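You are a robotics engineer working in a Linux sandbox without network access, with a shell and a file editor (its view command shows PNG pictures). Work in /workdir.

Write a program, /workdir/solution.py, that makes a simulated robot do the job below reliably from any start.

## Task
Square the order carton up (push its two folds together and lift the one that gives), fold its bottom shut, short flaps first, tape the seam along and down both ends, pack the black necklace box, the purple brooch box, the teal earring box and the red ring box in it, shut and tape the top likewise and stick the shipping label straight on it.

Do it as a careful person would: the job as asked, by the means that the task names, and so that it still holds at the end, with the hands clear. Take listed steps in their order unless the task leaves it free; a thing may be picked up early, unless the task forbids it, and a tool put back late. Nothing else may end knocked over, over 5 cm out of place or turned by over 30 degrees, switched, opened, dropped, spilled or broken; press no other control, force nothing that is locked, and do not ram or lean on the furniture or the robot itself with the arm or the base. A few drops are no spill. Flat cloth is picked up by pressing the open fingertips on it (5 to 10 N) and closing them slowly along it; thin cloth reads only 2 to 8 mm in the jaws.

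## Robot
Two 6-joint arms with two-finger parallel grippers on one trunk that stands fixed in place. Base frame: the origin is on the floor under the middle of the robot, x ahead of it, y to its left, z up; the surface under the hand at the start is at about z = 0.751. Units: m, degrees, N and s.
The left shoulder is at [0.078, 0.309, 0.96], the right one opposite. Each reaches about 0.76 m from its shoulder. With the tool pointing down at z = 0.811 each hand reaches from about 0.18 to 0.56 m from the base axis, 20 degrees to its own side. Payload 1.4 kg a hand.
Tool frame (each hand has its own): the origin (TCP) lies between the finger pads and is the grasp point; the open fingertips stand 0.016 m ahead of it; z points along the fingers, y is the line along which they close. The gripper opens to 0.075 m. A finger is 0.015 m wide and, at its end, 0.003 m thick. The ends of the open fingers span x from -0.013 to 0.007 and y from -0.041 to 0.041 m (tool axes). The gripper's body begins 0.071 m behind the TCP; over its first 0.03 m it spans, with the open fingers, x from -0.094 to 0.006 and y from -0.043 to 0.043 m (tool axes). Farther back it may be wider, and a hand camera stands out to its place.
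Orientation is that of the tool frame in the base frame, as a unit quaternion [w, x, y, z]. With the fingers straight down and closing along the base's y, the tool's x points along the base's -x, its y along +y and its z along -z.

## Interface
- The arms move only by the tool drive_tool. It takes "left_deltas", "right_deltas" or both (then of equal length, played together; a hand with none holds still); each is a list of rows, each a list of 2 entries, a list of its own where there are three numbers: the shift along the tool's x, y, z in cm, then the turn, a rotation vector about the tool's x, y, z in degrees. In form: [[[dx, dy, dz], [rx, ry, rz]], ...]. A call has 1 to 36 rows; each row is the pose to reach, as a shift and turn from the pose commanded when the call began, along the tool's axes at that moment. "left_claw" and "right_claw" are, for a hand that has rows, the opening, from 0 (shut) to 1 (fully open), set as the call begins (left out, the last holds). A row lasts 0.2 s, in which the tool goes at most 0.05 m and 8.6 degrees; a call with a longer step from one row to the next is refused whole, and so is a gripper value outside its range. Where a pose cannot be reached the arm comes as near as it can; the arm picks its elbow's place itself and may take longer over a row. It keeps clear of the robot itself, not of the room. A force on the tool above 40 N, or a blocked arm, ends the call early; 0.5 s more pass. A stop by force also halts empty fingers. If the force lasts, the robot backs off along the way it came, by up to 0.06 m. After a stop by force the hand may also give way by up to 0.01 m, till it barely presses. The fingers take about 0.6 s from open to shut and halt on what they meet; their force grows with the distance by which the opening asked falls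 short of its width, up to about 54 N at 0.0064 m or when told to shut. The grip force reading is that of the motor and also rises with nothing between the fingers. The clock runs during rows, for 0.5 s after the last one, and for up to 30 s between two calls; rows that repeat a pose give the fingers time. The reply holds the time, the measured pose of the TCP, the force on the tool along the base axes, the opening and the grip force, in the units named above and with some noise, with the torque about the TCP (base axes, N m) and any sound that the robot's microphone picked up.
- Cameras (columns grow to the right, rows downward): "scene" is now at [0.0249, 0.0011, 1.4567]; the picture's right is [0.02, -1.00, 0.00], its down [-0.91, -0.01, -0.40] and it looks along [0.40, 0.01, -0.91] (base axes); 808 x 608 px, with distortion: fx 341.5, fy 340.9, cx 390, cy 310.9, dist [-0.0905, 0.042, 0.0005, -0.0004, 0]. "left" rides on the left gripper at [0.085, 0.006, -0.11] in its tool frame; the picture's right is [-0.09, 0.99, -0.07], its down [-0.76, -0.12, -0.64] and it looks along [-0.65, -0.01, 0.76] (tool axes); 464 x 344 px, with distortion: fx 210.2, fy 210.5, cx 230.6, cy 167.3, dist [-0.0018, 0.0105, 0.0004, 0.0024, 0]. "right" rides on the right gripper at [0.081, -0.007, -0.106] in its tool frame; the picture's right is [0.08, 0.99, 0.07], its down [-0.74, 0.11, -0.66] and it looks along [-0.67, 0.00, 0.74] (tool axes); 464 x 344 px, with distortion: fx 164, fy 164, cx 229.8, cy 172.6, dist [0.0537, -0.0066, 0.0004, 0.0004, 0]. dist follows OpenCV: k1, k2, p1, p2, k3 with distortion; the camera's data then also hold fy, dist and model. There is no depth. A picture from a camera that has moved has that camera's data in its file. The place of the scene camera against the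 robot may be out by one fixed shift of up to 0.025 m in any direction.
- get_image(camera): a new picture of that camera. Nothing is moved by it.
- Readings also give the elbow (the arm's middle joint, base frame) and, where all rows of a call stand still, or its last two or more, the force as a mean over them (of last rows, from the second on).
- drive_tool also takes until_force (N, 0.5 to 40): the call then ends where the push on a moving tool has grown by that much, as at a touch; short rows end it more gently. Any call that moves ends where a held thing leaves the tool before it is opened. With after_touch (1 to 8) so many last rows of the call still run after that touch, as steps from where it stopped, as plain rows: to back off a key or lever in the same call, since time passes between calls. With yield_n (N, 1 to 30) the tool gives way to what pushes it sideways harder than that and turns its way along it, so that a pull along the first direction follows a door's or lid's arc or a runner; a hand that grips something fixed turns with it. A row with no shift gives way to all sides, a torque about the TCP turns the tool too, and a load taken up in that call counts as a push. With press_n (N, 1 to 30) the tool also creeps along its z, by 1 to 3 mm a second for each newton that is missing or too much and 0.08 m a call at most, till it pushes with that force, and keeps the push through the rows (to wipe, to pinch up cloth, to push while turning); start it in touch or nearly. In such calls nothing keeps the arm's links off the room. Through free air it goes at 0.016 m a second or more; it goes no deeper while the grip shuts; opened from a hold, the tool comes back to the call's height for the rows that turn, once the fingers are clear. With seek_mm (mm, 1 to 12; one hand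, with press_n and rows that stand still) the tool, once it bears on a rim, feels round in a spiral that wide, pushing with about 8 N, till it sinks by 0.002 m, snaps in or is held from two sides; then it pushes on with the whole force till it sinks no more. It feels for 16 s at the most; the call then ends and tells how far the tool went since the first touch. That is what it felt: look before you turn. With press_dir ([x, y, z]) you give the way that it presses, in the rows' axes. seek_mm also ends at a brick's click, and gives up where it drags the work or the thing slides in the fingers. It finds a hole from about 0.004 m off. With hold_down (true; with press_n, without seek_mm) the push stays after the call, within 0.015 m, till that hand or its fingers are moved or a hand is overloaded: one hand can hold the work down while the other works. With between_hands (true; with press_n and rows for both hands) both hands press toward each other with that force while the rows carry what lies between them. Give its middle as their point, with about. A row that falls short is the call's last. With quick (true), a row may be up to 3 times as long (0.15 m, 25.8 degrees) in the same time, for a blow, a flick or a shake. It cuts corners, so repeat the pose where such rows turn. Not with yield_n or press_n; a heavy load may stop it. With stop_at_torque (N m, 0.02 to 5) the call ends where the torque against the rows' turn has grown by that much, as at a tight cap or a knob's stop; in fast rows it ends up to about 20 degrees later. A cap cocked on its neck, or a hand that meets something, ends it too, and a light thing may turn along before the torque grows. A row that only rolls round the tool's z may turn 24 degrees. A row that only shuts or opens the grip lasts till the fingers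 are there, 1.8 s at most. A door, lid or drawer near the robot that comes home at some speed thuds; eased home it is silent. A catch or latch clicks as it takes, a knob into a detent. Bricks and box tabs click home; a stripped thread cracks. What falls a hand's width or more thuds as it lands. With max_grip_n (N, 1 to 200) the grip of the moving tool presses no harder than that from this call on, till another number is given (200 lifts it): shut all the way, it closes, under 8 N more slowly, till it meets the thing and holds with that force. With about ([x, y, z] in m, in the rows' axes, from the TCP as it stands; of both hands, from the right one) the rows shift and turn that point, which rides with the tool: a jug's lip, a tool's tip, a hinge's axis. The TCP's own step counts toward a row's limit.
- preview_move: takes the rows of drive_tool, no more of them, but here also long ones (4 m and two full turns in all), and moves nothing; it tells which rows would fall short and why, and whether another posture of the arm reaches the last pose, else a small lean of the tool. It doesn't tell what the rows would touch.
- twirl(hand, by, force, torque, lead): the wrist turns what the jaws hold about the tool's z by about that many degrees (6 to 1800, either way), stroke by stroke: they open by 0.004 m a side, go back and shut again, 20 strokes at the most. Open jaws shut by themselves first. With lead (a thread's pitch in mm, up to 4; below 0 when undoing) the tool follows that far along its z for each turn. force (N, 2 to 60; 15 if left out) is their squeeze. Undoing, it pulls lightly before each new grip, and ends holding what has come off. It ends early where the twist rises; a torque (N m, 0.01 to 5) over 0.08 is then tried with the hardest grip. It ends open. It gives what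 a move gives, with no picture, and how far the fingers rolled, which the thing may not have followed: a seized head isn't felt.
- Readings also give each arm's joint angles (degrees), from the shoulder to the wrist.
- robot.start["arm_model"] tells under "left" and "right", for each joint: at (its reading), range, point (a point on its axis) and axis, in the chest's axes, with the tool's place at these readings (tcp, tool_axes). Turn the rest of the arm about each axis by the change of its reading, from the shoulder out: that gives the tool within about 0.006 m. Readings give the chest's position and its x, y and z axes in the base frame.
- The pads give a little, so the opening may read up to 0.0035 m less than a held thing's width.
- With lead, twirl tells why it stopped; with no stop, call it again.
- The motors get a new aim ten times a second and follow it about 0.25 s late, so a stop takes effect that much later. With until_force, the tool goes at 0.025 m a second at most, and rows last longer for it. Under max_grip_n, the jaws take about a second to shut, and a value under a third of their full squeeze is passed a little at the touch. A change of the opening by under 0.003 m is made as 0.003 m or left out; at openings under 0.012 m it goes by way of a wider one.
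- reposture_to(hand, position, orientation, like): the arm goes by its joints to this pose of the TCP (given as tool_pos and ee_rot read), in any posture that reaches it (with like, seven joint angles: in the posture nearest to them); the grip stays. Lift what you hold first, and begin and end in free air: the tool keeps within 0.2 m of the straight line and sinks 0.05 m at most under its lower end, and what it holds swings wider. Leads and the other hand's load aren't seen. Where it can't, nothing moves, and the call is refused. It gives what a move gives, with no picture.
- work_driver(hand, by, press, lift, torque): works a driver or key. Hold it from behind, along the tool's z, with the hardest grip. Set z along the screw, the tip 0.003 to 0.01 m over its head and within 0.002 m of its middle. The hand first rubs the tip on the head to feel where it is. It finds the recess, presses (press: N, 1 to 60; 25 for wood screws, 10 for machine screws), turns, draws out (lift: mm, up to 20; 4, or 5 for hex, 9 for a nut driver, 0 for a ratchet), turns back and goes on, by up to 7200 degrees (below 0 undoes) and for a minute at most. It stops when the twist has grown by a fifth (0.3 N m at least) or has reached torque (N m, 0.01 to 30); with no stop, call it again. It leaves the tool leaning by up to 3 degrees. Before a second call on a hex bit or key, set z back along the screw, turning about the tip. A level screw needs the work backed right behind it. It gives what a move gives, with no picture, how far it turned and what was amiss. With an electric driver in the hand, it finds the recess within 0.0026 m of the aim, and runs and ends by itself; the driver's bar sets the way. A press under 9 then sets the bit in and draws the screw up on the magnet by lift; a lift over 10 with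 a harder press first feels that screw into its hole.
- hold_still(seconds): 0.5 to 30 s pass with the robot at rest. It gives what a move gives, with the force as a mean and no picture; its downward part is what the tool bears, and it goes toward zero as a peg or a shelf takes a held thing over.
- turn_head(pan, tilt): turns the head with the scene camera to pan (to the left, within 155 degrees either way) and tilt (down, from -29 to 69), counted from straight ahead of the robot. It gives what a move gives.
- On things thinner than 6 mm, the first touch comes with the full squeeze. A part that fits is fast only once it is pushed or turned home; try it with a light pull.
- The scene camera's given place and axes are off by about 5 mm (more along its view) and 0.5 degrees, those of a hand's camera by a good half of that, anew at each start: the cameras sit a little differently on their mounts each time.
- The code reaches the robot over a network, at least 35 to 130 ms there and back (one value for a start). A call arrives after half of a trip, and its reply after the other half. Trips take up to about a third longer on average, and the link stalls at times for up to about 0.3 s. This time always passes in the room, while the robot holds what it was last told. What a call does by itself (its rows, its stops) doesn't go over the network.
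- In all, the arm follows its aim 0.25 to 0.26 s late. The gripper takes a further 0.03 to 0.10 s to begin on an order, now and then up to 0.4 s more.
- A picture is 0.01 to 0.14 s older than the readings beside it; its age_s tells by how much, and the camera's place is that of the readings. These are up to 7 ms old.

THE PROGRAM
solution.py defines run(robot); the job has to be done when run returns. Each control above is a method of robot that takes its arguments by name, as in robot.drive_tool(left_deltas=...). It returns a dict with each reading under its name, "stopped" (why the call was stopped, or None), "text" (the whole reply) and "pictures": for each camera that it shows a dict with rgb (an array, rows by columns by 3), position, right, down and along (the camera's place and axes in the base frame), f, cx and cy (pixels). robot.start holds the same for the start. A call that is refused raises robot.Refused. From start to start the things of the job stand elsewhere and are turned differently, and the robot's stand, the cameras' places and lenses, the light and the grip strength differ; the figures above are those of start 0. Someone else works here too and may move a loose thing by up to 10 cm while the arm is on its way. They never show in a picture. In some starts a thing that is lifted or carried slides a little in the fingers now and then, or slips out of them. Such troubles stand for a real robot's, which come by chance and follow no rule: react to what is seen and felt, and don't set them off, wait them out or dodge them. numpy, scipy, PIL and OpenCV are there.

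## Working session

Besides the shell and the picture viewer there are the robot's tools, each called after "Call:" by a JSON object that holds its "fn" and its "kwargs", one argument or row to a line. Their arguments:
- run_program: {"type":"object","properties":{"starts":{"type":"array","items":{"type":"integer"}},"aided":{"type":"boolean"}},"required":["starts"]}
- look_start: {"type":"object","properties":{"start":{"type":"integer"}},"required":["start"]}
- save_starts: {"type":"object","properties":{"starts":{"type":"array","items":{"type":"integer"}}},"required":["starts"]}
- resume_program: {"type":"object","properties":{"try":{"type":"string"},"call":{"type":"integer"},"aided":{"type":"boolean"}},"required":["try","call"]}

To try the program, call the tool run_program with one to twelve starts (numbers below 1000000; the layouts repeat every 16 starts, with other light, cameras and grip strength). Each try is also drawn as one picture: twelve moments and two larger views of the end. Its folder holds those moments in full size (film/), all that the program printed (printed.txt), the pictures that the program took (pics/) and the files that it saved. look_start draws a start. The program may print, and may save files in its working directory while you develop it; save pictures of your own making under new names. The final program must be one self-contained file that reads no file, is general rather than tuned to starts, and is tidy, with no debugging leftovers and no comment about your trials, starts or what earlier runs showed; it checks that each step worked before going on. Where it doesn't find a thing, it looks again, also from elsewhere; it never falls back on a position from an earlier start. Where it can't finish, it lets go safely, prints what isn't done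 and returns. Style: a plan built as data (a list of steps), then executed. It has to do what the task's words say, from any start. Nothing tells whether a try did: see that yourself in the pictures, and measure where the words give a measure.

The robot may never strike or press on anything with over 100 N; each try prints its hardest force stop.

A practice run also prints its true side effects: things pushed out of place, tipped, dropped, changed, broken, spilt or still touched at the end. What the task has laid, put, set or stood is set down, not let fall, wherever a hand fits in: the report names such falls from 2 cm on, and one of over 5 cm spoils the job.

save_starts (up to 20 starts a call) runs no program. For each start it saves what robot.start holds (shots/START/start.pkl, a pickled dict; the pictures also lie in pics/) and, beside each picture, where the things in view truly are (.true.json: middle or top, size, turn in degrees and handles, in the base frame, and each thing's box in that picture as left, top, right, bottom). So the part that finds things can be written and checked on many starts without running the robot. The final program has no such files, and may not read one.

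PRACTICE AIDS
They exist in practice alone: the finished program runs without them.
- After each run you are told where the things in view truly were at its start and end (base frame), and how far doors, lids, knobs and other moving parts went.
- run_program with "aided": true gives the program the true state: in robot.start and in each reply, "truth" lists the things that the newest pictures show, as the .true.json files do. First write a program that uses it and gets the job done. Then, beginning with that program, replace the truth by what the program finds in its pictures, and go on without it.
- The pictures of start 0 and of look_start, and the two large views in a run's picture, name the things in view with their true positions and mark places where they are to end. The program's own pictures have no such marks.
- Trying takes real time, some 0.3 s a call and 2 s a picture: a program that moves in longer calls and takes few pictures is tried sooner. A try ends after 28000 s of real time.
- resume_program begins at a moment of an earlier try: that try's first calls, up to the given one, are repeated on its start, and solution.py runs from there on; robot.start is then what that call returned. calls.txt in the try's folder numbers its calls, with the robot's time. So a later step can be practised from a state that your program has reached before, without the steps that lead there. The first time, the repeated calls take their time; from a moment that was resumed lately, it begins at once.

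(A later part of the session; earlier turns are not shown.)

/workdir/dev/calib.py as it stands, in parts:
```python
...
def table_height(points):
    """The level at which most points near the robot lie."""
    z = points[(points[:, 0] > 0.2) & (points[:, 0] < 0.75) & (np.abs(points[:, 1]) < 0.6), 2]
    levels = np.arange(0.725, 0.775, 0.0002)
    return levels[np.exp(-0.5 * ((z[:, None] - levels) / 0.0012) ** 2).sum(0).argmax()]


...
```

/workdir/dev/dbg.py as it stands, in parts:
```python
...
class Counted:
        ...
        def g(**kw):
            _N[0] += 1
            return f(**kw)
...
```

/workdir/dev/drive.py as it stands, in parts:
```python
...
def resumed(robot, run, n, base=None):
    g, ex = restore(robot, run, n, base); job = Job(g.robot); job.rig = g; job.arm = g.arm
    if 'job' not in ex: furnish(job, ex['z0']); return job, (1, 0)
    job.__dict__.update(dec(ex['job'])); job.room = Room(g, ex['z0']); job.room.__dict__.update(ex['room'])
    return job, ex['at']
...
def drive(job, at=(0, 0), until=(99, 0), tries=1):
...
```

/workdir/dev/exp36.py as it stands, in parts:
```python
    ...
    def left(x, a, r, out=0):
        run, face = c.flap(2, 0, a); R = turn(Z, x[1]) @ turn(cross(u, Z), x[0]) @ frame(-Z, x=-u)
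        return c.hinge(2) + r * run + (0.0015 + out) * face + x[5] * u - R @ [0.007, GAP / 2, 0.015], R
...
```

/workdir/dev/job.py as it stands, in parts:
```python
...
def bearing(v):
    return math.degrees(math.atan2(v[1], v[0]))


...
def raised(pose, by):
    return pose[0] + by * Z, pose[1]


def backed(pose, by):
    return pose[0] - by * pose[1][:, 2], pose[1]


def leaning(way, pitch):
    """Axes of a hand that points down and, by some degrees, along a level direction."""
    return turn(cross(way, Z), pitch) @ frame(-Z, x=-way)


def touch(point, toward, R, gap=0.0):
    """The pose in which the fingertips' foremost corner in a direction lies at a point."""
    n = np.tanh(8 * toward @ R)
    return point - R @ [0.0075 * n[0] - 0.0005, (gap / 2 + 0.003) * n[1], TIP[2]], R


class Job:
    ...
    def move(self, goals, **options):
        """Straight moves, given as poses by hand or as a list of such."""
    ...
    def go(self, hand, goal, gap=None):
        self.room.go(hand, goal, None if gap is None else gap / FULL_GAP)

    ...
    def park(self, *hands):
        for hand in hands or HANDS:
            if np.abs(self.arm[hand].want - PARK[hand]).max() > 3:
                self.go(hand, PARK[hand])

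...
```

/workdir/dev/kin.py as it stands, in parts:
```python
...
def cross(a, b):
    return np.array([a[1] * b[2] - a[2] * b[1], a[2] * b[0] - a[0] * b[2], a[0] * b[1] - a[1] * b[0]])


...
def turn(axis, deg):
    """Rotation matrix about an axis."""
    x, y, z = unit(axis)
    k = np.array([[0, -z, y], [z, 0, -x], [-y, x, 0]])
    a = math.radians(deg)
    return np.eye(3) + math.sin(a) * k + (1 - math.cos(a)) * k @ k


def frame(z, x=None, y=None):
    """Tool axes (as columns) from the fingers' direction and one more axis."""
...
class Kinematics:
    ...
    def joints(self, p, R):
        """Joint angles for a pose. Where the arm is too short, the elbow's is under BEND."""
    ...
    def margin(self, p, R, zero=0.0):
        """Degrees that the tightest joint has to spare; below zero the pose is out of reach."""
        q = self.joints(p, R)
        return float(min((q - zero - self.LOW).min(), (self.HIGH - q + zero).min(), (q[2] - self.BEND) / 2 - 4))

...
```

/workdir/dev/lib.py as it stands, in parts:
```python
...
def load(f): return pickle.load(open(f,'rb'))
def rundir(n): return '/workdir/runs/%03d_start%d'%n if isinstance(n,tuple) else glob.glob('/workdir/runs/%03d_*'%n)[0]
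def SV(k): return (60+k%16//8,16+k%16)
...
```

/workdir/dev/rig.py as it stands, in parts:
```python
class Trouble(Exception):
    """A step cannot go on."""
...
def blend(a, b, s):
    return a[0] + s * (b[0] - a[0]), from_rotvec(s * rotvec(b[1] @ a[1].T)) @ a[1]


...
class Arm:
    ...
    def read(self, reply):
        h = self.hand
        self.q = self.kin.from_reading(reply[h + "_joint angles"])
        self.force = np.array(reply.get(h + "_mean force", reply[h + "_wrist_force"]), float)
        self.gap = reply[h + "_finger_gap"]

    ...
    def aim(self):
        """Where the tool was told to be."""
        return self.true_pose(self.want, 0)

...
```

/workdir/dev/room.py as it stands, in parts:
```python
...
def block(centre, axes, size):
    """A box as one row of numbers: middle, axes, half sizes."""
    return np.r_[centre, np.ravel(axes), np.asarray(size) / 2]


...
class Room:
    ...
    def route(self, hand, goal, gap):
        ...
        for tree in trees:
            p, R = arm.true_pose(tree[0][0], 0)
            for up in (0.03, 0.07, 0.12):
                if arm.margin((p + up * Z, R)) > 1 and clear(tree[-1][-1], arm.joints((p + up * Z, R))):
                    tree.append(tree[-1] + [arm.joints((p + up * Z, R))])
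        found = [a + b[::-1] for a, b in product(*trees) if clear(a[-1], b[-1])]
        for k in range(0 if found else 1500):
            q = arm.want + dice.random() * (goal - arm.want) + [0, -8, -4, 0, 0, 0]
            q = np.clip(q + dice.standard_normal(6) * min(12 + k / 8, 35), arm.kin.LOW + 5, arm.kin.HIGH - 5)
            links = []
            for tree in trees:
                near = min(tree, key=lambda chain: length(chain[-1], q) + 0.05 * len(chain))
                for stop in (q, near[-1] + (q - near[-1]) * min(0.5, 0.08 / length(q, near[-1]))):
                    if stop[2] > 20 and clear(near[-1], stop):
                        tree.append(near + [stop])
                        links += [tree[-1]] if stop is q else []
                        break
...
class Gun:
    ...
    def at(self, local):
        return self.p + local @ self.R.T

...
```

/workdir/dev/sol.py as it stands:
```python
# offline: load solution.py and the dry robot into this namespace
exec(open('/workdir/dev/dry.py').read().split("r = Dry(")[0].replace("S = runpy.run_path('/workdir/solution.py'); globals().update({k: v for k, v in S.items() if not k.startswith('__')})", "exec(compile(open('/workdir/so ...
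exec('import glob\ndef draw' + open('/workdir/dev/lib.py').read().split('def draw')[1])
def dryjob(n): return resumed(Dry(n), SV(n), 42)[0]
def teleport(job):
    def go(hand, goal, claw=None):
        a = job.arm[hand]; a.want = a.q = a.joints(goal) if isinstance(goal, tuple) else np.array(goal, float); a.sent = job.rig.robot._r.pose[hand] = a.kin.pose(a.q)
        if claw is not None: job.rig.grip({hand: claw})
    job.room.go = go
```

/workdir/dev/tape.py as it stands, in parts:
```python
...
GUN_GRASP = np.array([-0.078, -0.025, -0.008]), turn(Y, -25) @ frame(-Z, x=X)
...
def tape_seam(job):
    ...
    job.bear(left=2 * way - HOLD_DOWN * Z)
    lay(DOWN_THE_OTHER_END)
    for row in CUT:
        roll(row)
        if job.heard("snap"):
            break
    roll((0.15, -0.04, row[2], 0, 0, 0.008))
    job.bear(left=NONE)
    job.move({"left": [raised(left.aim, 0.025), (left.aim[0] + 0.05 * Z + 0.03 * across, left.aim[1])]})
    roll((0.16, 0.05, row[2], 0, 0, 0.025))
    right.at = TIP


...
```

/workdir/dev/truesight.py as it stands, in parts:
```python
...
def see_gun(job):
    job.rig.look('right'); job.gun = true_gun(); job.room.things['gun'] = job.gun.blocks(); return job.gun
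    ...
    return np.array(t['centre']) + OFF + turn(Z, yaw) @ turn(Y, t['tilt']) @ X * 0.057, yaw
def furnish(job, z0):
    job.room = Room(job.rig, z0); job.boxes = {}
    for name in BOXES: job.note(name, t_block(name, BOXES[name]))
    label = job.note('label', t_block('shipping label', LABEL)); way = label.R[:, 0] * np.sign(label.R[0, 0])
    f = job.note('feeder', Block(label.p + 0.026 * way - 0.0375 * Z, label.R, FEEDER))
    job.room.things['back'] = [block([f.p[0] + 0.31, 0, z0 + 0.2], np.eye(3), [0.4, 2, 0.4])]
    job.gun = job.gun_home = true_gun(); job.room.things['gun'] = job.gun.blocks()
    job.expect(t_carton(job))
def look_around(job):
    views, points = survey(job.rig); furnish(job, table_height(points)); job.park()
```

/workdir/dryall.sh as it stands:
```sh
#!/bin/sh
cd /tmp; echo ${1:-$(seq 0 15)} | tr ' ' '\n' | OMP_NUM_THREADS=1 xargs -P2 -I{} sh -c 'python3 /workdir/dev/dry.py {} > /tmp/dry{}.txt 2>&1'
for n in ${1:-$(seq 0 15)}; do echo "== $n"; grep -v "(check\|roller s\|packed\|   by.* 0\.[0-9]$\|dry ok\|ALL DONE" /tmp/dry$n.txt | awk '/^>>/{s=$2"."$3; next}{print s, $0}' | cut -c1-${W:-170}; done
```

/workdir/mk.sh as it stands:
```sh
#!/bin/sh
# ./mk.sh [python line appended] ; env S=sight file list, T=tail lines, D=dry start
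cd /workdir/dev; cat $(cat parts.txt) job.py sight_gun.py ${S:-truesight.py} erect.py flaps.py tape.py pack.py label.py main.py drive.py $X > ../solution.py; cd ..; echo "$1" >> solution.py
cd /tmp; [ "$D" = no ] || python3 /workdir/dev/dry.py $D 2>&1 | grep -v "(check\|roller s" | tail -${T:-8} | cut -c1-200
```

View /workdir/v/m.png

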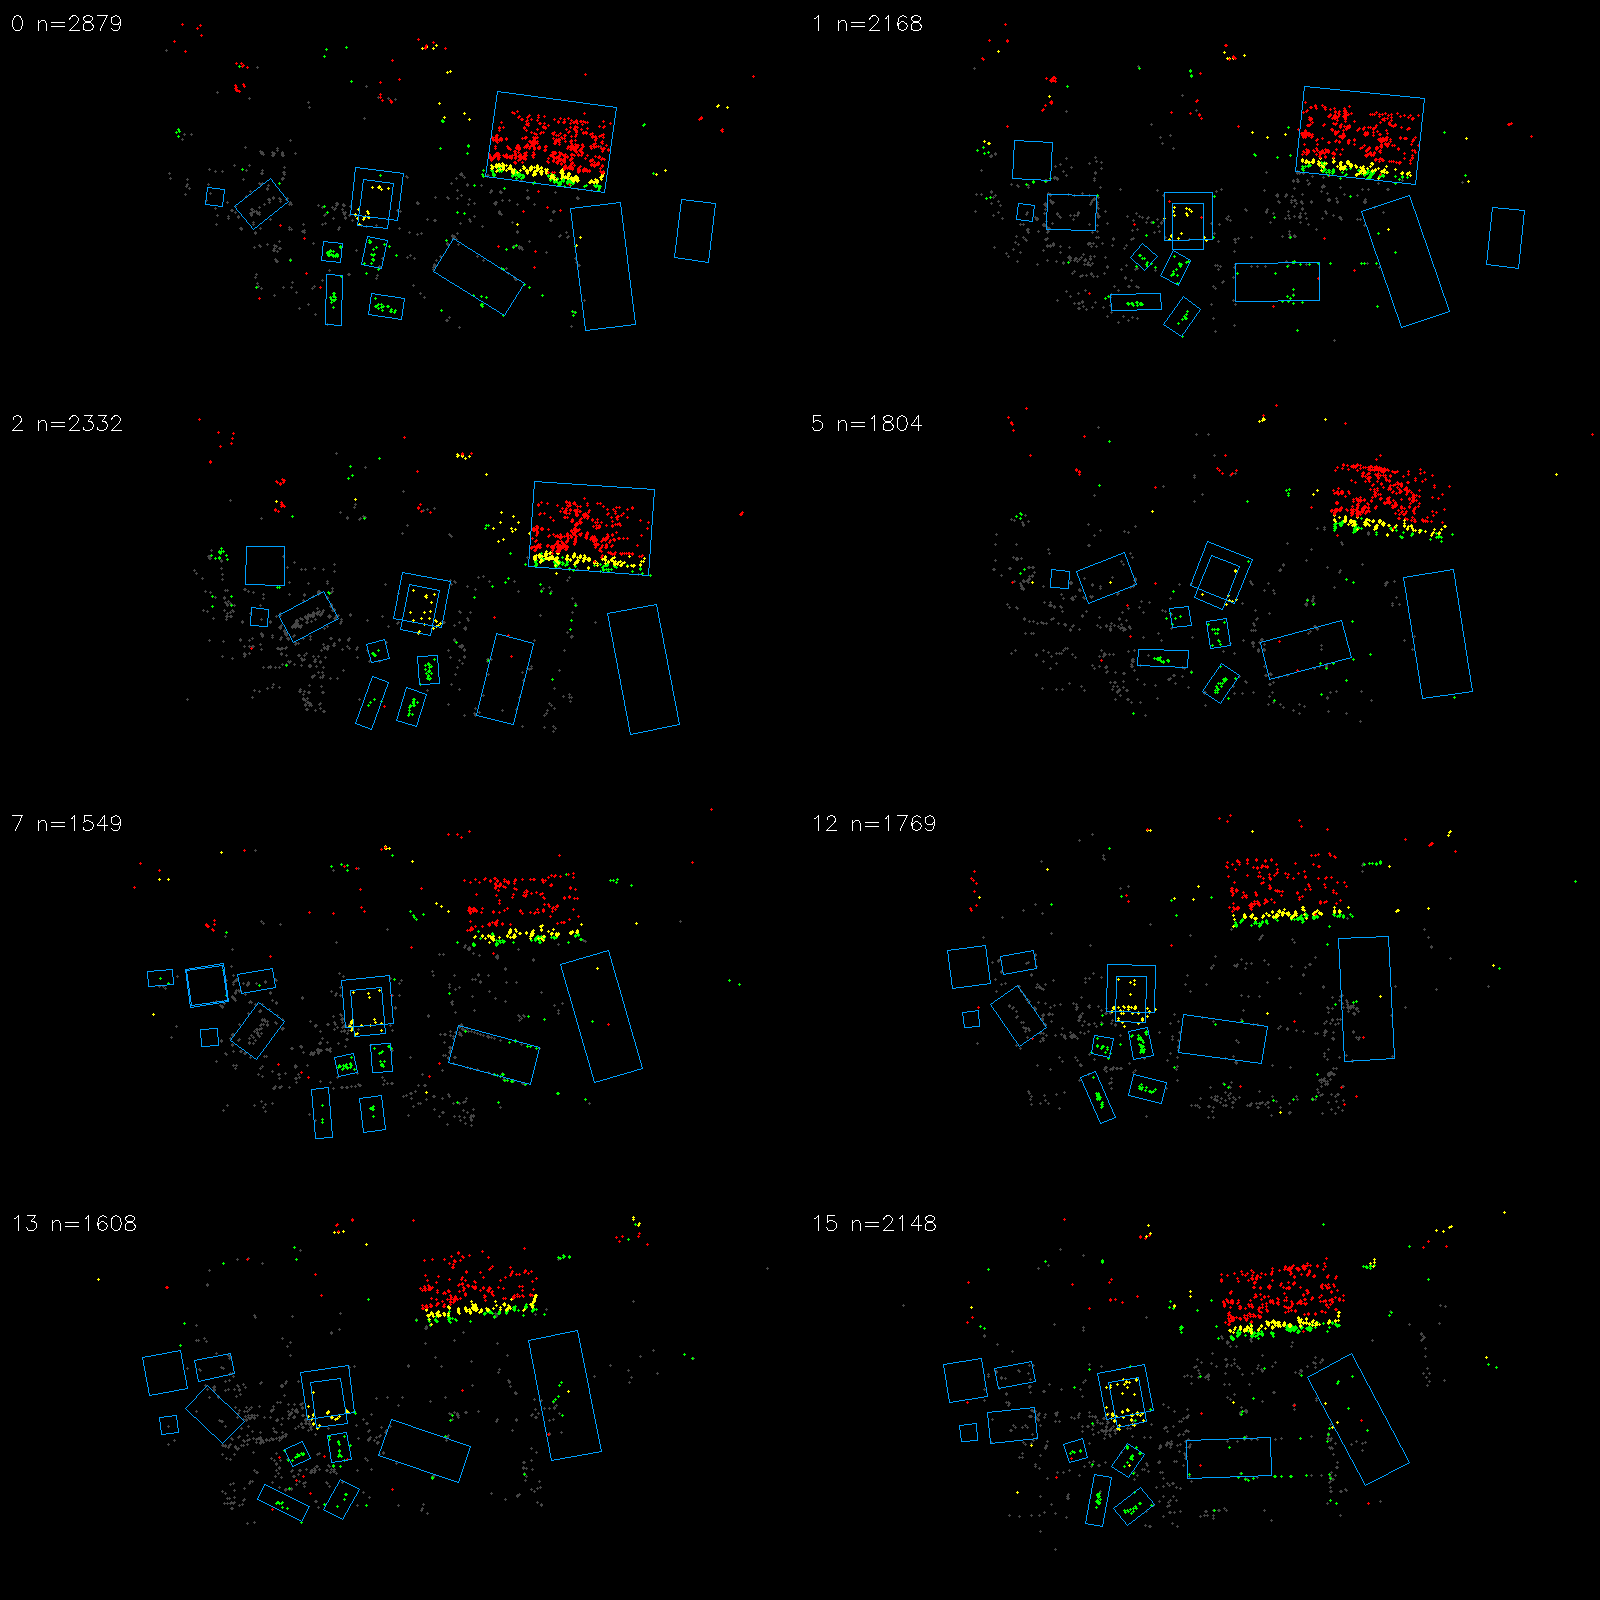

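```bash
cd /workdir && cat >> dev/calib.py <<'E'


def backdrop(points):
    """The leaflet's slanted plane, behind which the table's machines stand, as a block."""
    points = points[(points[:, 2] > table_height(points) + 0.03) & (points[:, 0] > 0.55)]
    dice, best = np.random.default_rng(0), []
    for _ in range(300):
        a, b, c = dice.choice(points, 3, replace=False)
        normal = cross(b - a, c - a)
        best = max(best, points[np.abs((points - a) @ normal) < 0.005 * np.linalg.norm(normal)], key=len)
    normal = np.linalg.svd(best - best.mean(0), full_matrices=False)[2][2]
    R = frame(Z - normal[2] * normal, x=normal * np.sign(normal[0]))
    return block(best.mean(0) + 0.19 * R[:, 0], R, [0.4, 3, 0.8])
E
python3 - <<'E'
import re
def sub(f,a,b):
    s=open(f).read(); assert a in s,(f,a); open(f,'w').write(s.replace(a,b))
sub('dev/room.py','arm.kin.LOW + 5, arm.kin.HIGH - 5','arm.kin.LOW + 10, arm.kin.HIGH - 10')
sub('dev/tape.py','[raised(left.aim, 0.025), (left.aim[0] + 0.05 * Z + 0.03 * across, left.aim[1])]','[raised(backed(left.aim, 0.005), 0.02), raised(backed(left.aim, 0.04), 0.04)]')
sub('dev/truesight.py',"def furnish(job, z0):","def furnish(job, z0, points):")
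sub('dev/truesight.py',"[block([f.p[0] + 0.31, 0, z0 + 0.2], np.eye(3), [0.4, 2, 0.4])]","[backdrop(points)]")
sub('dev/truesight.py',"furnish(job, table_height(points))","furnish(job, table_height(points), points)")
sub('dev/drive.py',"furnish(job, ex['z0'])","furnish(job, ex['z0'], ex['points'])")
E
cat > sub.py <<'E'
def sub(f,a,b,n=1):
    f='/workdir/dev/'+f+'.py'; s=open(f).read(); assert s.count(a)>=1,(f,a); assert n==0 or s.count(a)==n,(f,a,s.count(a)); open(f,'w').write(s.replace(a,b))
E
D=no ./mk.sh; cat > /tmp/a.py <<'E'
exec(open('/workdir/dev/sol.py').read())
for k in range(16):
    d=load(rundir(SV(k))+'/ck42.pk'); P=d['extra']['points']; z0=d['extra']['z0']
    b=backdrop(P); n=b[3:12].reshape(3,3)[:,0]; p=b[:3]-0.2*n
    print(k, n, 'foot x at y=-0.3: %.3f'%((p@n-n[1]*-0.3-n[2]*z0)/n[0]))
E
cd /tmp; python3 /tmp/a.py; cd /workdir; ./dryall.sh "2 12" | grep -v "^1\.0"
```

```text
0 [ 0.9   -0.124 -0.417] foot x at y=-0.3: 0.633
1 [ 0.904 -0.09  -0.418] foot x at y=-0.3: 0.649
2 [ 0.909 -0.059 -0.413] foot x at y=-0.3: 0.669
3 [ 0.908  0.037 -0.418] foot x at y=-0.3: 0.756
4 [ 0.901  0.099 -0.422] foot x at y=-0.3: 0.696
5 [ 0.901 -0.107 -0.421] foot x at y=-0.3: 0.764
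6 [ 0.905 -0.08  -0.417] foot x at y=-0.3: 0.758
7 [ 0.906  0.067 -0.418] foot x at y=-0.3: 0.722
8 [ 0.904  0.058 -0.423] foot x at y=-0.3: 0.654
9 [ 0.909  0.008 -0.417] foot x at y=-0.3: 0.738
10 [ 0.899 -0.131 -0.418] foot x at y=-0.3: 0.726
11 [ 0.9   -0.113 -0.421] foot x at y=-0.3: 0.801
12 [ 0.907  0.078 -0.414] foot x at y=-0.3: 0.780
13 [ 0.901  0.105 -0.422] foot x at y=-0.3: 0.797
14 [ 0.901 -0.114 -0.419] foot x at y=-0.3: 0.796
15 [ 0.902  0.096 -0.42 ] foot x at y=-0.3: 0.756
== 2
1.1   tune opening_plan [-0.007 25 22 0.05 76 29] 2.0 0:l>teal 8,r>gun8 1:l>teal 7
1.1    WATCH l>teal 7@1483 r>gun5@1474
2.1   tune square_carton [59 35 0.375 -0.202 -147 58 33 0.422 -0.249 -95 58 12 -0.001 0.01] 3.2 2:lm8
3.1   tune fold_short_flaps [4 29 -91 -9 -10 9 -0.009] 2.5 3:rsnug3@137
3.4    WATCH rm3@1802
3.5   tune tape_seam [48 81 0.029 -66] 0.7 
3.6    WATCH rm3@1874
4.0   tune turn_carton_over [38 66 -19 37 57 -14 43 12 -9 51 39 -21 36 0.47 -0.242] 3.1 1:l>red r13,rm8 4:l>feede11 5:l>feede10
7.1    WATCH rm2@1931
9.4    WATCH rm3@1802
9.6    WATCH rm3@1874
== 12
3.4    WATCH rm2@1807
3.6 TROUBLE put_gun_back a joint of the right arm would pass its end [1873, 1195] job.go("right", raised(pose, 0.07))
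```

```bash
cd /workdir && cat > /tmp/a.py <<'E'
exec(open('/workdir/dev/sol.py').read())
for k in (12,13,2,5,3):
    job=dryjob(k); arm=job.arm['right']; gun=job.gun
    for askew in (0,8,16,24,32):
        p=(gun.at(GUN_GRASP[0]), turn(Z, askew) @ gun.R @ GUN_GRASP[1])
        print(k,askew,'%.0f %.0f'%(arm.margin(p),arm.margin(raised(p,.07))),np.round(arm.joints(p)),np.round(arm.joints(raised(p,.07))))
E
cd /tmp; python3 /tmp/a.py
```

```text
12 0 -38 -38 [-21.  42. 109.  -0.  10. 156.] [-21.  32. 107.  12.  10. 156.]
12 8 -29 -29 [-23.  43. 106.   3.  14. 147.] [-23.  34. 104.  16.  14. 147.]
12 16 -19 -19 [-24.  45. 103.   8.  17. 137.] [-24.  36. 100.  20.  17. 137.]
12 24 -10 -10 [-26.  47.  98.  14.  20. 128.] [-26.  38.  95.  25.  20. 128.]
12 32 -0 -0 [-27.  50.  92.  20.  22. 118.] [-27.  42.  89.  31.  22. 118.]
13 0 -29 -29 [-21.  47.  98.  12.  13. 147.] [-21.  38.  95.  24.  13. 147.]
13 8 -20 -20 [-23.  49.  94.  17.  16. 138.] [-23.  40.  91.  28.  16. 138.]
13 16 -11 -11 [-24.  51.  88.  22.  19. 129.] [-24.  43.  85.  34.  19. 129.]
13 24 -1 -1 [-25.  54.  82.  29.  21. 119.] [-25.  47.  79.  40.  21. 119.]
13 32 8 8 [-26.  58.  74.  37.  23. 110.] [-26.  51.  71.  47.  23. 110.]
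2 0 3 3 [-58.  47.  96.  28.  24. 115.] [-58.  38.  93.  40.  24. 115.]
2 8 12 12 [-59.  50.  90.  35.  25. 106.] [-59.  42.  86.  46.  25. 106.]
2 16 22 22 [-59.  54.  82.  43.  26.  96.] [-59.  46.  78.  54.  26.  96.]
2 24 26 24 [-59.  58.  73.  51.  26.  88.] [-59.  51.  69.  62.  26.  88.]
2 32 21 18 [-59.  63.  64.  59.  25.  79.] [-59.  56.  59.  70.  25.  79.]
5 0 -11 -11 [-48.  52.  85.  28.  22. 129.] [-48.  44.  81.  39.  22. 129.]
5 8 -1 -1 [-49.  56.  78.  35.  24. 119.] [-49.  48.  74.  46.  24. 119.]
5 16 8 8 [-50.  60.  69.  43.  26. 110.] [-50.  53.  65.  54.  26. 110.]
5 24 17 16 [-50.  65.  59.  52.  26. 101.] [-50.  59.  54.  63.  26. 101.]
5 32 12 8 [-50.  72.  45.  63.  26.  92.] [-50.  67.  38.  74.  26.  92.]
3 0 -3 -3 [-32.  52.  90.  27.  20. 121.] [-32.  43.  87.  38.  20. 121.]
3 8 6 6 [-33.  55.  83.  34.  21. 112.] [-33.  47.  80.  45.  21. 112.]
3 16 16 16 [-34.  59.  75.  42.  23. 102.] [-34.  51.  72.  53.  23. 102.]
3 24 22 20 [-34.  63.  65.  51.  23.  93.] [-34.  56.  62.  61.  23.  93.]
3 32 16 14 [-34.  69.  54.  60.  23.  84.] [-34.  63.  50.  71.  23.  84.]
```

```bash
cd /workdir && python3 - <<'E'
from sub import sub
sub('tape','middle = np.array([-0.039, 0, 0])\n    poses = [(home.at(middle) - R @ held.at(middle), R) for R in (turn(Z, askew) @ home.R @ held.R.T for askew in range(25))]','poses = [(home.p - R @ held.p, R) for R in (turn(Z, askew) @ home.R @ held.R.T for askew in range(42))]')
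sub('tape','for askew in range(35)]','for askew in range(38)]')
sub('main','("stick the shipping label on it", [stick_label])]','("stick the shipping label on it", [stick_label]),\n        ("leave the tape gun as it lay", [straighten_gun])]')
E
cat >> dev/tape.py <<'E'


def straighten_gun(job):
    """Where the wrist could only set the gun down askew, push its handle back."""
    home, spot = job.gun_home, np.array([-0.17, -0.037, -0.012])
    for _ in range(3):
        gun = see_gun(job)
        if bearing(home.R.T @ gun.R[:, 0]) < 15:
            return
        start, end = (touch(g.at(spot - off * Y), g.R[:, 1], leaning(home.R[:, 0], 10)) for g, off in ((gun, 0.015), (home, 0.005)))
        job.go("right", raised(start, 0.06), 0)
        job.move({"right": [start, end, raised(blend(end, start, 0.1), 0.005), raised(end, 0.06)]}, step=0.012)
        job.park()
    raise Trouble("the tape gun lies askew")
E
./mk.sh
```

```text
>> 9 5 tape_seam
>> 9 6 put_gun_back
   WATCH rm3@1872
>> 9 7 check_shut
>> 10 0 stick_label
>> 11 0 straighten_gun
ALL DONE
dry ok: 398 calls, 644 s
```

Call:
{"fn": "run_program", "kwargs": {
  "starts": [3,6,5,1],
  "aided": true
}}

```text
start 3: the program ran to its end; ended at 152 s after 96 calls; force stops 0; side effects: none; picture: runs/062_start3/film.png
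truly, at the start (base frame, m): order carton middle [0.466, -0.13, 0.746], turned -87.0 degrees; black necklace box middle [0.392, 0.201, 0.759], turned -120.0 degrees; order carton inside top [0.424, -0.132, 0.82], turned -87.0 degrees; purple brooch box middle [0.351, 0.082, 0.761], turned -90.0 degrees; teal earring box middle [0.457, 0.096, 0.76], turned -101.0 degrees; red ring box middle [0.498, 0.204, 0.765], turned -83.0 degrees; shipping label middle [0.595, 0.101, 0.82], turned -95.0 degrees; order carton left bottom flap middle [0.384, -0.101, 0.752], turned to 0.0 degrees (shut 90.0, open 0.0); order carton front bottom flap middle [0.382, -0.133, 0.746], turned to 0.0 degrees (shut 90.0, open 0.0); order carton left wall middle [0.465, -0.097, 0.752], turned to 2.0 degrees (shut 90.0, open 0.0); order carton back bottom flap middle [0.389, -0.278, 0.755], turned to 0.0 degrees (shut 90.0, open 0.0); order carton back wall middle [0.473, -0.274, 0.755], turned to 178.0 degrees (shut 90.0, open 0.0); order carton left top flap middle [0.545, -0.093, 0.752], turned to 0.0 degrees (shut 90.0, open 0.0); order carton front top flap middle [0.55, -0.126, 0.746], turned to 0.0 degrees (shut 90.0, open 0.0); order carton back top flap middle [0.557, -0.271, 0.755], turned to 0.0 degrees (shut 90.0, open 0.0); label feeder middle [0.621, 0.098, 0.782], turned -95.0 degrees
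truly, at the end (base frame, m): order carton middle [0.423, -0.317, 0.865], turned 31.0 degrees; black necklace box middle [0.392, 0.201, 0.759], turned -120.0 degrees; teal earring box middle [0.457, 0.096, 0.76], turned -101.0 degrees; red ring box middle [0.498, 0.204, 0.765], turned -83.0 degrees; shipping label middle [0.595, 0.101, 0.82], turned -95.0 degrees; order carton left bottom flap middle [0.339, -0.297, 0.946], turned to -1.2 degrees (shut 90.0, open 0.0); order carton front bottom flap middle [0.422, -0.316, 0.95], turned to 1.4 degrees (shut 90.0, open 0.0); order carton left wall middle [0.34, -0.297, 0.865], turned to 51.8 degrees (shut 90.0, open 0.0); order carton left top flap middle [0.339, -0.297, 0.785], turned to -0.1 degrees (shut 90.0, open 0.0); order carton front top flap middle [0.423, -0.317, 0.781], turned to -0.8 degrees (shut 90.0, open 0.0); flower brooch middle [0.588, 0.503, 0.75], turned -180.0 degrees; order slip middle [0.595, 0.382, 0.745], turned -68.0 degrees; red tape gun middle [0.552, -0.458, 0.774], turned 28.0 degrees; order carton back wall middle [0.44, -0.17, 0.865], turned to 128.2 degrees (shut 90.0, open 0.0); bead bracelet middle [0.608, 0.603, 0.751]
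truly, parts that move: order carton left bottom flap turns from 90 (shut) to 0 (open) degrees: 0 at the start, -1.6 to 0.4 on the way, -1.2 at the end; order carton front bottom flap turns from 90 (shut) to 0 (open) degrees: 0 at the start, -0.9 to 1.9 on the way, 1.4 at the end; order carton left wall turns from 90 (shut) to 0 (open) degrees: 2 at the start, 2 to 91.2 on the way, 51.8 at the end; order carton back bottom flap turns from 90 (shut) to 0 (open) degrees: 0 at the start, -6.2 to 2.9 on the way, 1.4 at the end; order carton back wall turns from 90 (shut) to 0 (open) degrees: 178 at the start, 88.9 to 178 on the way, 128.2 at the end; order carton left top flap turns from 90 (shut) to 0 (open) degrees: 0 at the start, -0.1 to 0 on the way, -0.1 at the end; order carton front top flap turns from 90 (shut) to 0 (open) degrees: 0 at the start, -1.1 to 1.5 on the way, -0.8 at the end; order carton back top flap turns from 90 (shut) to 0 (open) degrees: 0 at the start, -0.9 to 1.8 on the way, 1.2 at the end
TROUBLE fold_short_flaps a short flap has not stayed down

start 6: the program ran to its end; ended at 61 s after 57 calls; force stops 1, the hardest at 40 N; side effects: order carton right is still touched; order carton left is still touched; picture: runs/062_start6/film.png
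truly, at the start (base frame, m): black necklace box middle [0.434, 0.191, 0.77], turned -97.0 degrees; order carton inside top [0.443, -0.186, 0.831], turned -92.0 degrees; purple brooch box middle [0.436, 0.056, 0.772], turned -122.0 degrees; teal earring box middle [0.528, 0.078, 0.771], turned -124.0 degrees; red ring box middle [0.557, 0.179, 0.776], turned -98.0 degrees; shipping label middle [0.682, 0.063, 0.831], turned -100.0 degrees; order carton front bottom flap middle [0.401, -0.185, 0.757], turned to 0.0 degrees (shut 90.0, open 0.0); order carton left bottom flap middle [0.406, -0.152, 0.763], turned to 0.0 degrees (shut 90.0, open 0.0); order carton back bottom flap middle [0.396, -0.33, 0.766], turned to 0.0 degrees (shut 90.0, open 0.0); order carton left wall middle [0.487, -0.155, 0.763], turned to 2.0 degrees (shut 90.0, open 0.0); order carton back wall middle [0.48, -0.333, 0.766], turned to 178.0 degrees (shut 90.0, open 0.0); order carton left top flap middle [0.567, -0.158, 0.763], turned to 0.0 degrees (shut 90.0, open 0.0); order carton front top flap middle [0.57, -0.191, 0.757], turned to 0.0 degrees (shut 90.0, open 0.0); order carton back top flap middle [0.564, -0.336, 0.766], turned to 0.0 degrees (shut 90.0, open 0.0); red tape gun middle [0.511, -0.512, 0.785], turned 21.0 degrees; flower brooch middle [0.667, 0.463, 0.76], turned 175.0 degrees
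truly, at the end (base frame, m): order carton middle [0.493, -0.193, 0.764], turned -94.0 degrees; black necklace box middle [0.434, 0.191, 0.77], turned -97.0 degrees; purple brooch box middle [0.436, 0.056, 0.772], turned -122.0 degrees; teal earring box middle [0.528, 0.078, 0.771], turned -124.0 degrees; red ring box middle [0.557, 0.179, 0.776], turned -98.0 degrees; shipping label middle [0.682, 0.063, 0.831], turned -100.0 degrees; order carton left wall middle [0.499, -0.12, 0.824], turned to 59.3 degrees (shut 90.0, open 0.0); order carton right wall middle [0.483, -0.332, 0.837], turned to 59.3 degrees (shut 90.0, open 0.0); order carton right bottom flap middle [0.402, -0.326, 0.837], turned to -0.0 degrees (shut 90.0, open 0.0); order carton back wall middle [0.489, -0.258, 0.897], turned to 120.7 degrees (shut 90.0, open 0.0); order carton back bottom flap middle [0.405, -0.252, 0.897], turned to 0.0 degrees (shut 90.0, open 0.0); order carton left top flap middle [0.579, -0.126, 0.824], turned to 0.0 degrees (shut 90.0, open 0.0); order carton back top flap middle [0.573, -0.265, 0.896], turned to 0.0 degrees (shut 90.0, open 0.0); order carton front top flap middle [0.577, -0.199, 0.765], turned to 1.0 degrees (shut 90.0, open 0.0); red tape gun middle [0.511, -0.512, 0.785], turned 21.0 degrees; label feeder middle [0.708, 0.059, 0.793], turned -100.0 degrees
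truly, parts that move: order carton front bottom flap turns from 90 (shut) to 0 (open) degrees: 0 at the start, 0 to 0.1 on the way, 0.1 at the end; order carton left bottom flap turns from 90 (shut) to 0 (open) degrees: 0 at the start, 0 to 0 on the way, 0 at the end; order carton back bottom flap turns from 90 (shut) to 0 (open) degrees: 0 at the start, 0 to 0 on the way, 0 at the end; order carton left wall turns from 90 (shut) to 0 (open) degrees: 2 at the start, 2 to 60.2 on the way, 59.3 at the end; order carton back wall turns from 90 (shut) to 0 (open) degrees: 178 at the start, 119.8 to 178 on the way, 120.7 at the end; order carton left top flap turns from 90 (shut) to 0 (open) degrees: 0 at the start, 0 to 0 on the way, 0 at the end; order carton front top flap turns from 90 (shut) to 0 (open) degrees: 0 at the start, 0 to 1 on the way, 1 at the end; order carton back top flap turns from 90 (shut) to 0 (open) degrees: 0 at the start, 0 to 0 on the way, 0 at the end
TROUBLE open_carton a move was stopped (stopped in row 10 (left hand): the force on the tool passed its limit at 40 N (the readings are from after the stop); the commanded pose is now the measured one)

start 5: the program ran to its end; ended at 46 s after 45 calls; force stops 0; side effects: none; picture: runs/062_start5/film.png
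truly, at the start (base frame, m): order carton middle [0.475, -0.264, 0.758], turned -75.0 degrees; black necklace box middle [0.454, 0.093, 0.771], turned 178.0 degrees; order carton inside top [0.435, -0.275, 0.832], turned -75.0 degrees; purple brooch box middle [0.391, -0.053, 0.773], turned -123.0 degrees; teal earring box middle [0.516, -0.046, 0.772], turned -81.0 degrees; red ring box middle [0.558, 0.049, 0.777], turned -83.0 degrees; shipping label middle [0.644, -0.043, 0.832], turned -112.0 degrees; order carton left bottom flap middle [0.389, -0.253, 0.764], turned to 0.0 degrees (shut 90.0, open 0.0); order carton front bottom flap middle [0.394, -0.286, 0.758], turned to 0.0 degrees (shut 90.0, open 0.0); order carton left wall middle [0.467, -0.232, 0.764], turned to 2.0 degrees (shut 90.0, open 0.0); order carton back bottom flap middle [0.432, -0.426, 0.767], turned to 0.0 degrees (shut 90.0, open 0.0); order carton left top flap middle [0.545, -0.211, 0.764], turned to 0.0 degrees (shut 90.0, open 0.0); order carton front top flap middle [0.557, -0.242, 0.758], turned to 0.0 degrees (shut 90.0, open 0.0); order carton back wall middle [0.513, -0.404, 0.767], turned to 178.0 degrees (shut 90.0, open 0.0); order carton back top flap middle [0.594, -0.382, 0.767], turned to 0.0 degrees (shut 90.0, open 0.0); flower brooch middle [0.652, 0.35, 0.761], turned 176.0 degrees
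truly, at the end (base frame, m): black necklace box middle [0.454, 0.093, 0.771], turned 178.0 degrees; teal earring box middle [0.516, -0.046, 0.772], turned -81.0 degrees; red ring box middle [0.558, 0.049, 0.777], turned -83.0 degrees; shipping label middle [0.644, -0.043, 0.832], turned -112.0 degrees; order carton back bottom flap middle [0.432, -0.426, 0.767], turned to 0.0 degrees (shut 90.0, open 0.0); order carton front bottom flap middle [0.394, -0.286, 0.758], turned to 0.0 degrees (shut 90.0, open 0.0); order carton right bottom flap middle [0.444, -0.456, 0.761], turned to -0.0 degrees (shut 90.0, open 0.0); order carton left bottom flap middle [0.389, -0.253, 0.764], turned to 0.0 degrees (shut 90.0, open 0.0); order carton back wall middle [0.513, -0.404, 0.767], turned to 178.0 degrees (shut 90.0, open 0.0); order carton left wall middle [0.467, -0.232, 0.764], turned to 2.0 degrees (shut 90.0, open 0.0); order carton back top flap middle [0.594, -0.382, 0.767], turned to 0.0 degrees (shut 90.0, open 0.0); order carton front top flap middle [0.557, -0.242, 0.758], turned to 0.0 degrees (shut 90.0, open 0.0); order carton left top flap middle [0.545, -0.211, 0.764], turned to 0.0 degrees (shut 90.0, open 0.0); red tape gun middle [0.514, -0.595, 0.786], turned 9.0 degrees
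truly, parts that move: order carton left bottom flap turns from 90 (shut) to 0 (open) degrees: 0 at the start, 0 to 0 on the way, 0 at the end; order carton front bottom flap turns from 90 (shut) to 0 (open) degrees: 0 at the start, 0 to 0 on the way, 0 at the end; order carton left wall turns from 90 (shut) to 0 (open) degrees: 2 at the start, 2 to 2 on the way, 2 at the end; order carton back bottom flap turns from 90 (shut) to 0 (open) degrees: 0 at the start, 0 to 0 on the way, 0 at the end; order carton left top flap turns from 90 (shut) to 0 (open) degrees: 0 at the start, 0 to 0 on the way, 0 at the end; order carton front top flap turns from 90 (shut) to 0 (open) degrees: 0 at the start, 0 to 0 on the way, 0 at the end; order carton back wall turns from 90 (shut) to 0 (open) degrees: 178 at the start, 178 to 178 on the way, 178 at the end; order carton back top flap turns from 90 (shut) to 0 (open) degrees: 0 at the start, 0 to 0 on the way, 0 at the end
TROUBLE stand_carton_up the left arm is too short for a move

start 1: the program ran to its end; ended at 110 s after 74 calls; force stops 0; side effects: none; picture: runs/062_start1/film.png
truly, at the start (base frame, m): black necklace box middle [0.345, 0.16, 0.76], turned -179.0 degrees; order carton inside top [0.353, -0.194, 0.822], turned -89.0 degrees; purple brooch box middle [0.308, 0.044, 0.762], turned -125.0 degrees; teal earring box middle [0.43, 0.061, 0.761], turned -117.0 degrees; red ring box middle [0.457, 0.141, 0.766], turned -132.0 degrees; shipping label middle [0.533, 0.03, 0.822], turned -90.0 degrees; order carton left bottom flap middle [0.314, -0.162, 0.754], turned to 0.0 degrees (shut 90.0, open 0.0); order carton left wall middle [0.395, -0.161, 0.754], turned to 2.0 degrees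 (shut 90.0, open 0.0); order carton front bottom flap middle [0.311, -0.195, 0.748], turned to 0.0 degrees (shut 90.0, open 0.0); order carton left top flap middle [0.475, -0.16, 0.754], turned to 0.0 degrees (shut 90.0, open 0.0); order carton front top flap middle [0.479, -0.193, 0.748], turned to 0.0 degrees (shut 90.0, open 0.0); order carton back bottom flap middle [0.313, -0.34, 0.756], turned to 0.0 degrees (shut 90.0, open 0.0); order carton back wall middle [0.397, -0.339, 0.756], turned to 178.0 degrees (shut 90.0, open 0.0); order carton back top flap middle [0.481, -0.337, 0.756], turned to 0.0 degrees (shut 90.0, open 0.0); flower brooch middle [0.569, 0.436, 0.751], turned 174.0 degrees; label feeder middle [0.559, 0.03, 0.784], turned -90.0 degrees
truly, at the end (base frame, m): teal earring box middle [0.43, 0.061, 0.761], turned -117.0 degrees; red ring box middle [0.457, 0.141, 0.766], turned -132.0 degrees; shipping label middle [0.533, 0.03, 0.822], turned -90.0 degrees; order carton right wall middle [0.488, -0.308, 0.75], turned to 2.0 degrees (shut 90.0, open 0.0); order carton left wall middle [0.372, -0.132, 0.754], turned to 2.0 degrees (shut 90.0, open 0.0); order carton back wall middle [0.47, -0.28, 0.756], turned to 178.0 degrees (shut 90.0, open 0.0); order carton right bottom flap middle [0.421, -0.352, 0.75], turned to -0.1 degrees (shut 90.0, open 0.0); order carton left top flap middle [0.44, -0.088, 0.754], turned to 0.4 degrees (shut 90.0, open 0.0); red tape gun middle [0.447, -0.514, 0.775], turned 19.0 degrees; order carton back bottom flap middle [0.4, -0.327, 0.756], turned to 0.5 degrees (shut 90.0, open 0.0); order carton back top flap middle [0.54, -0.234, 0.756], turned to 0.0 degrees (shut 90.0, open 0.0); order carton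 front top flap middle [0.461, -0.113, 0.748], turned to 0.0 degrees (shut 90.0, open 0.0); leaflet middle [0.762, -0.4, 0.941], turned -96.0 degrees; label feeder middle [0.559, 0.03, 0.784], turned -90.0 degrees; label printer print button middle [0.786, -0.206, 0.834], slid to -0.0 (shut 0.0, open 0.002); label printer middle [0.807, -0.175, 0.789], turned -96.0 degrees
truly, parts that move: order carton left bottom flap turns from 90 (shut) to 0 (open) degrees: 0 at the start, 0 to 0.4 on the way, 0.4 at the end; order carton left wall turns from 90 (shut) to 0 (open) degrees: 2 at the start, 2 to 2 on the way, 2 at the end; order carton front bottom flap turns from 90 (shut) to 0 (open) degrees: 0 at the start, 0 to 0 on the way, 0 at the end; order carton left top flap turns from 90 (shut) to 0 (open) degrees: 0 at the start, 0 to 0.4 on the way, 0.4 at the end; order carton front top flap turns from 90 (shut) to 0 (open) degrees: 0 at the start, 0 to 0 on the way, 0 at the end; order carton back bottom flap turns from 90 (shut) to 0 (open) degrees: 0 at the start, 0 to 0.5 on the way, 0.5 at the end; order carton back wall turns from 90 (shut) to 0 (open) degrees: 178 at the start, 178 to 178 on the way, 178 at the end; order carton back top flap turns from 90 (shut) to 0 (open) degrees: 0 at the start, 0 to 0 on the way, 0 at the end
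TROUBLE open_carton a move was stopped (out of reach)
```

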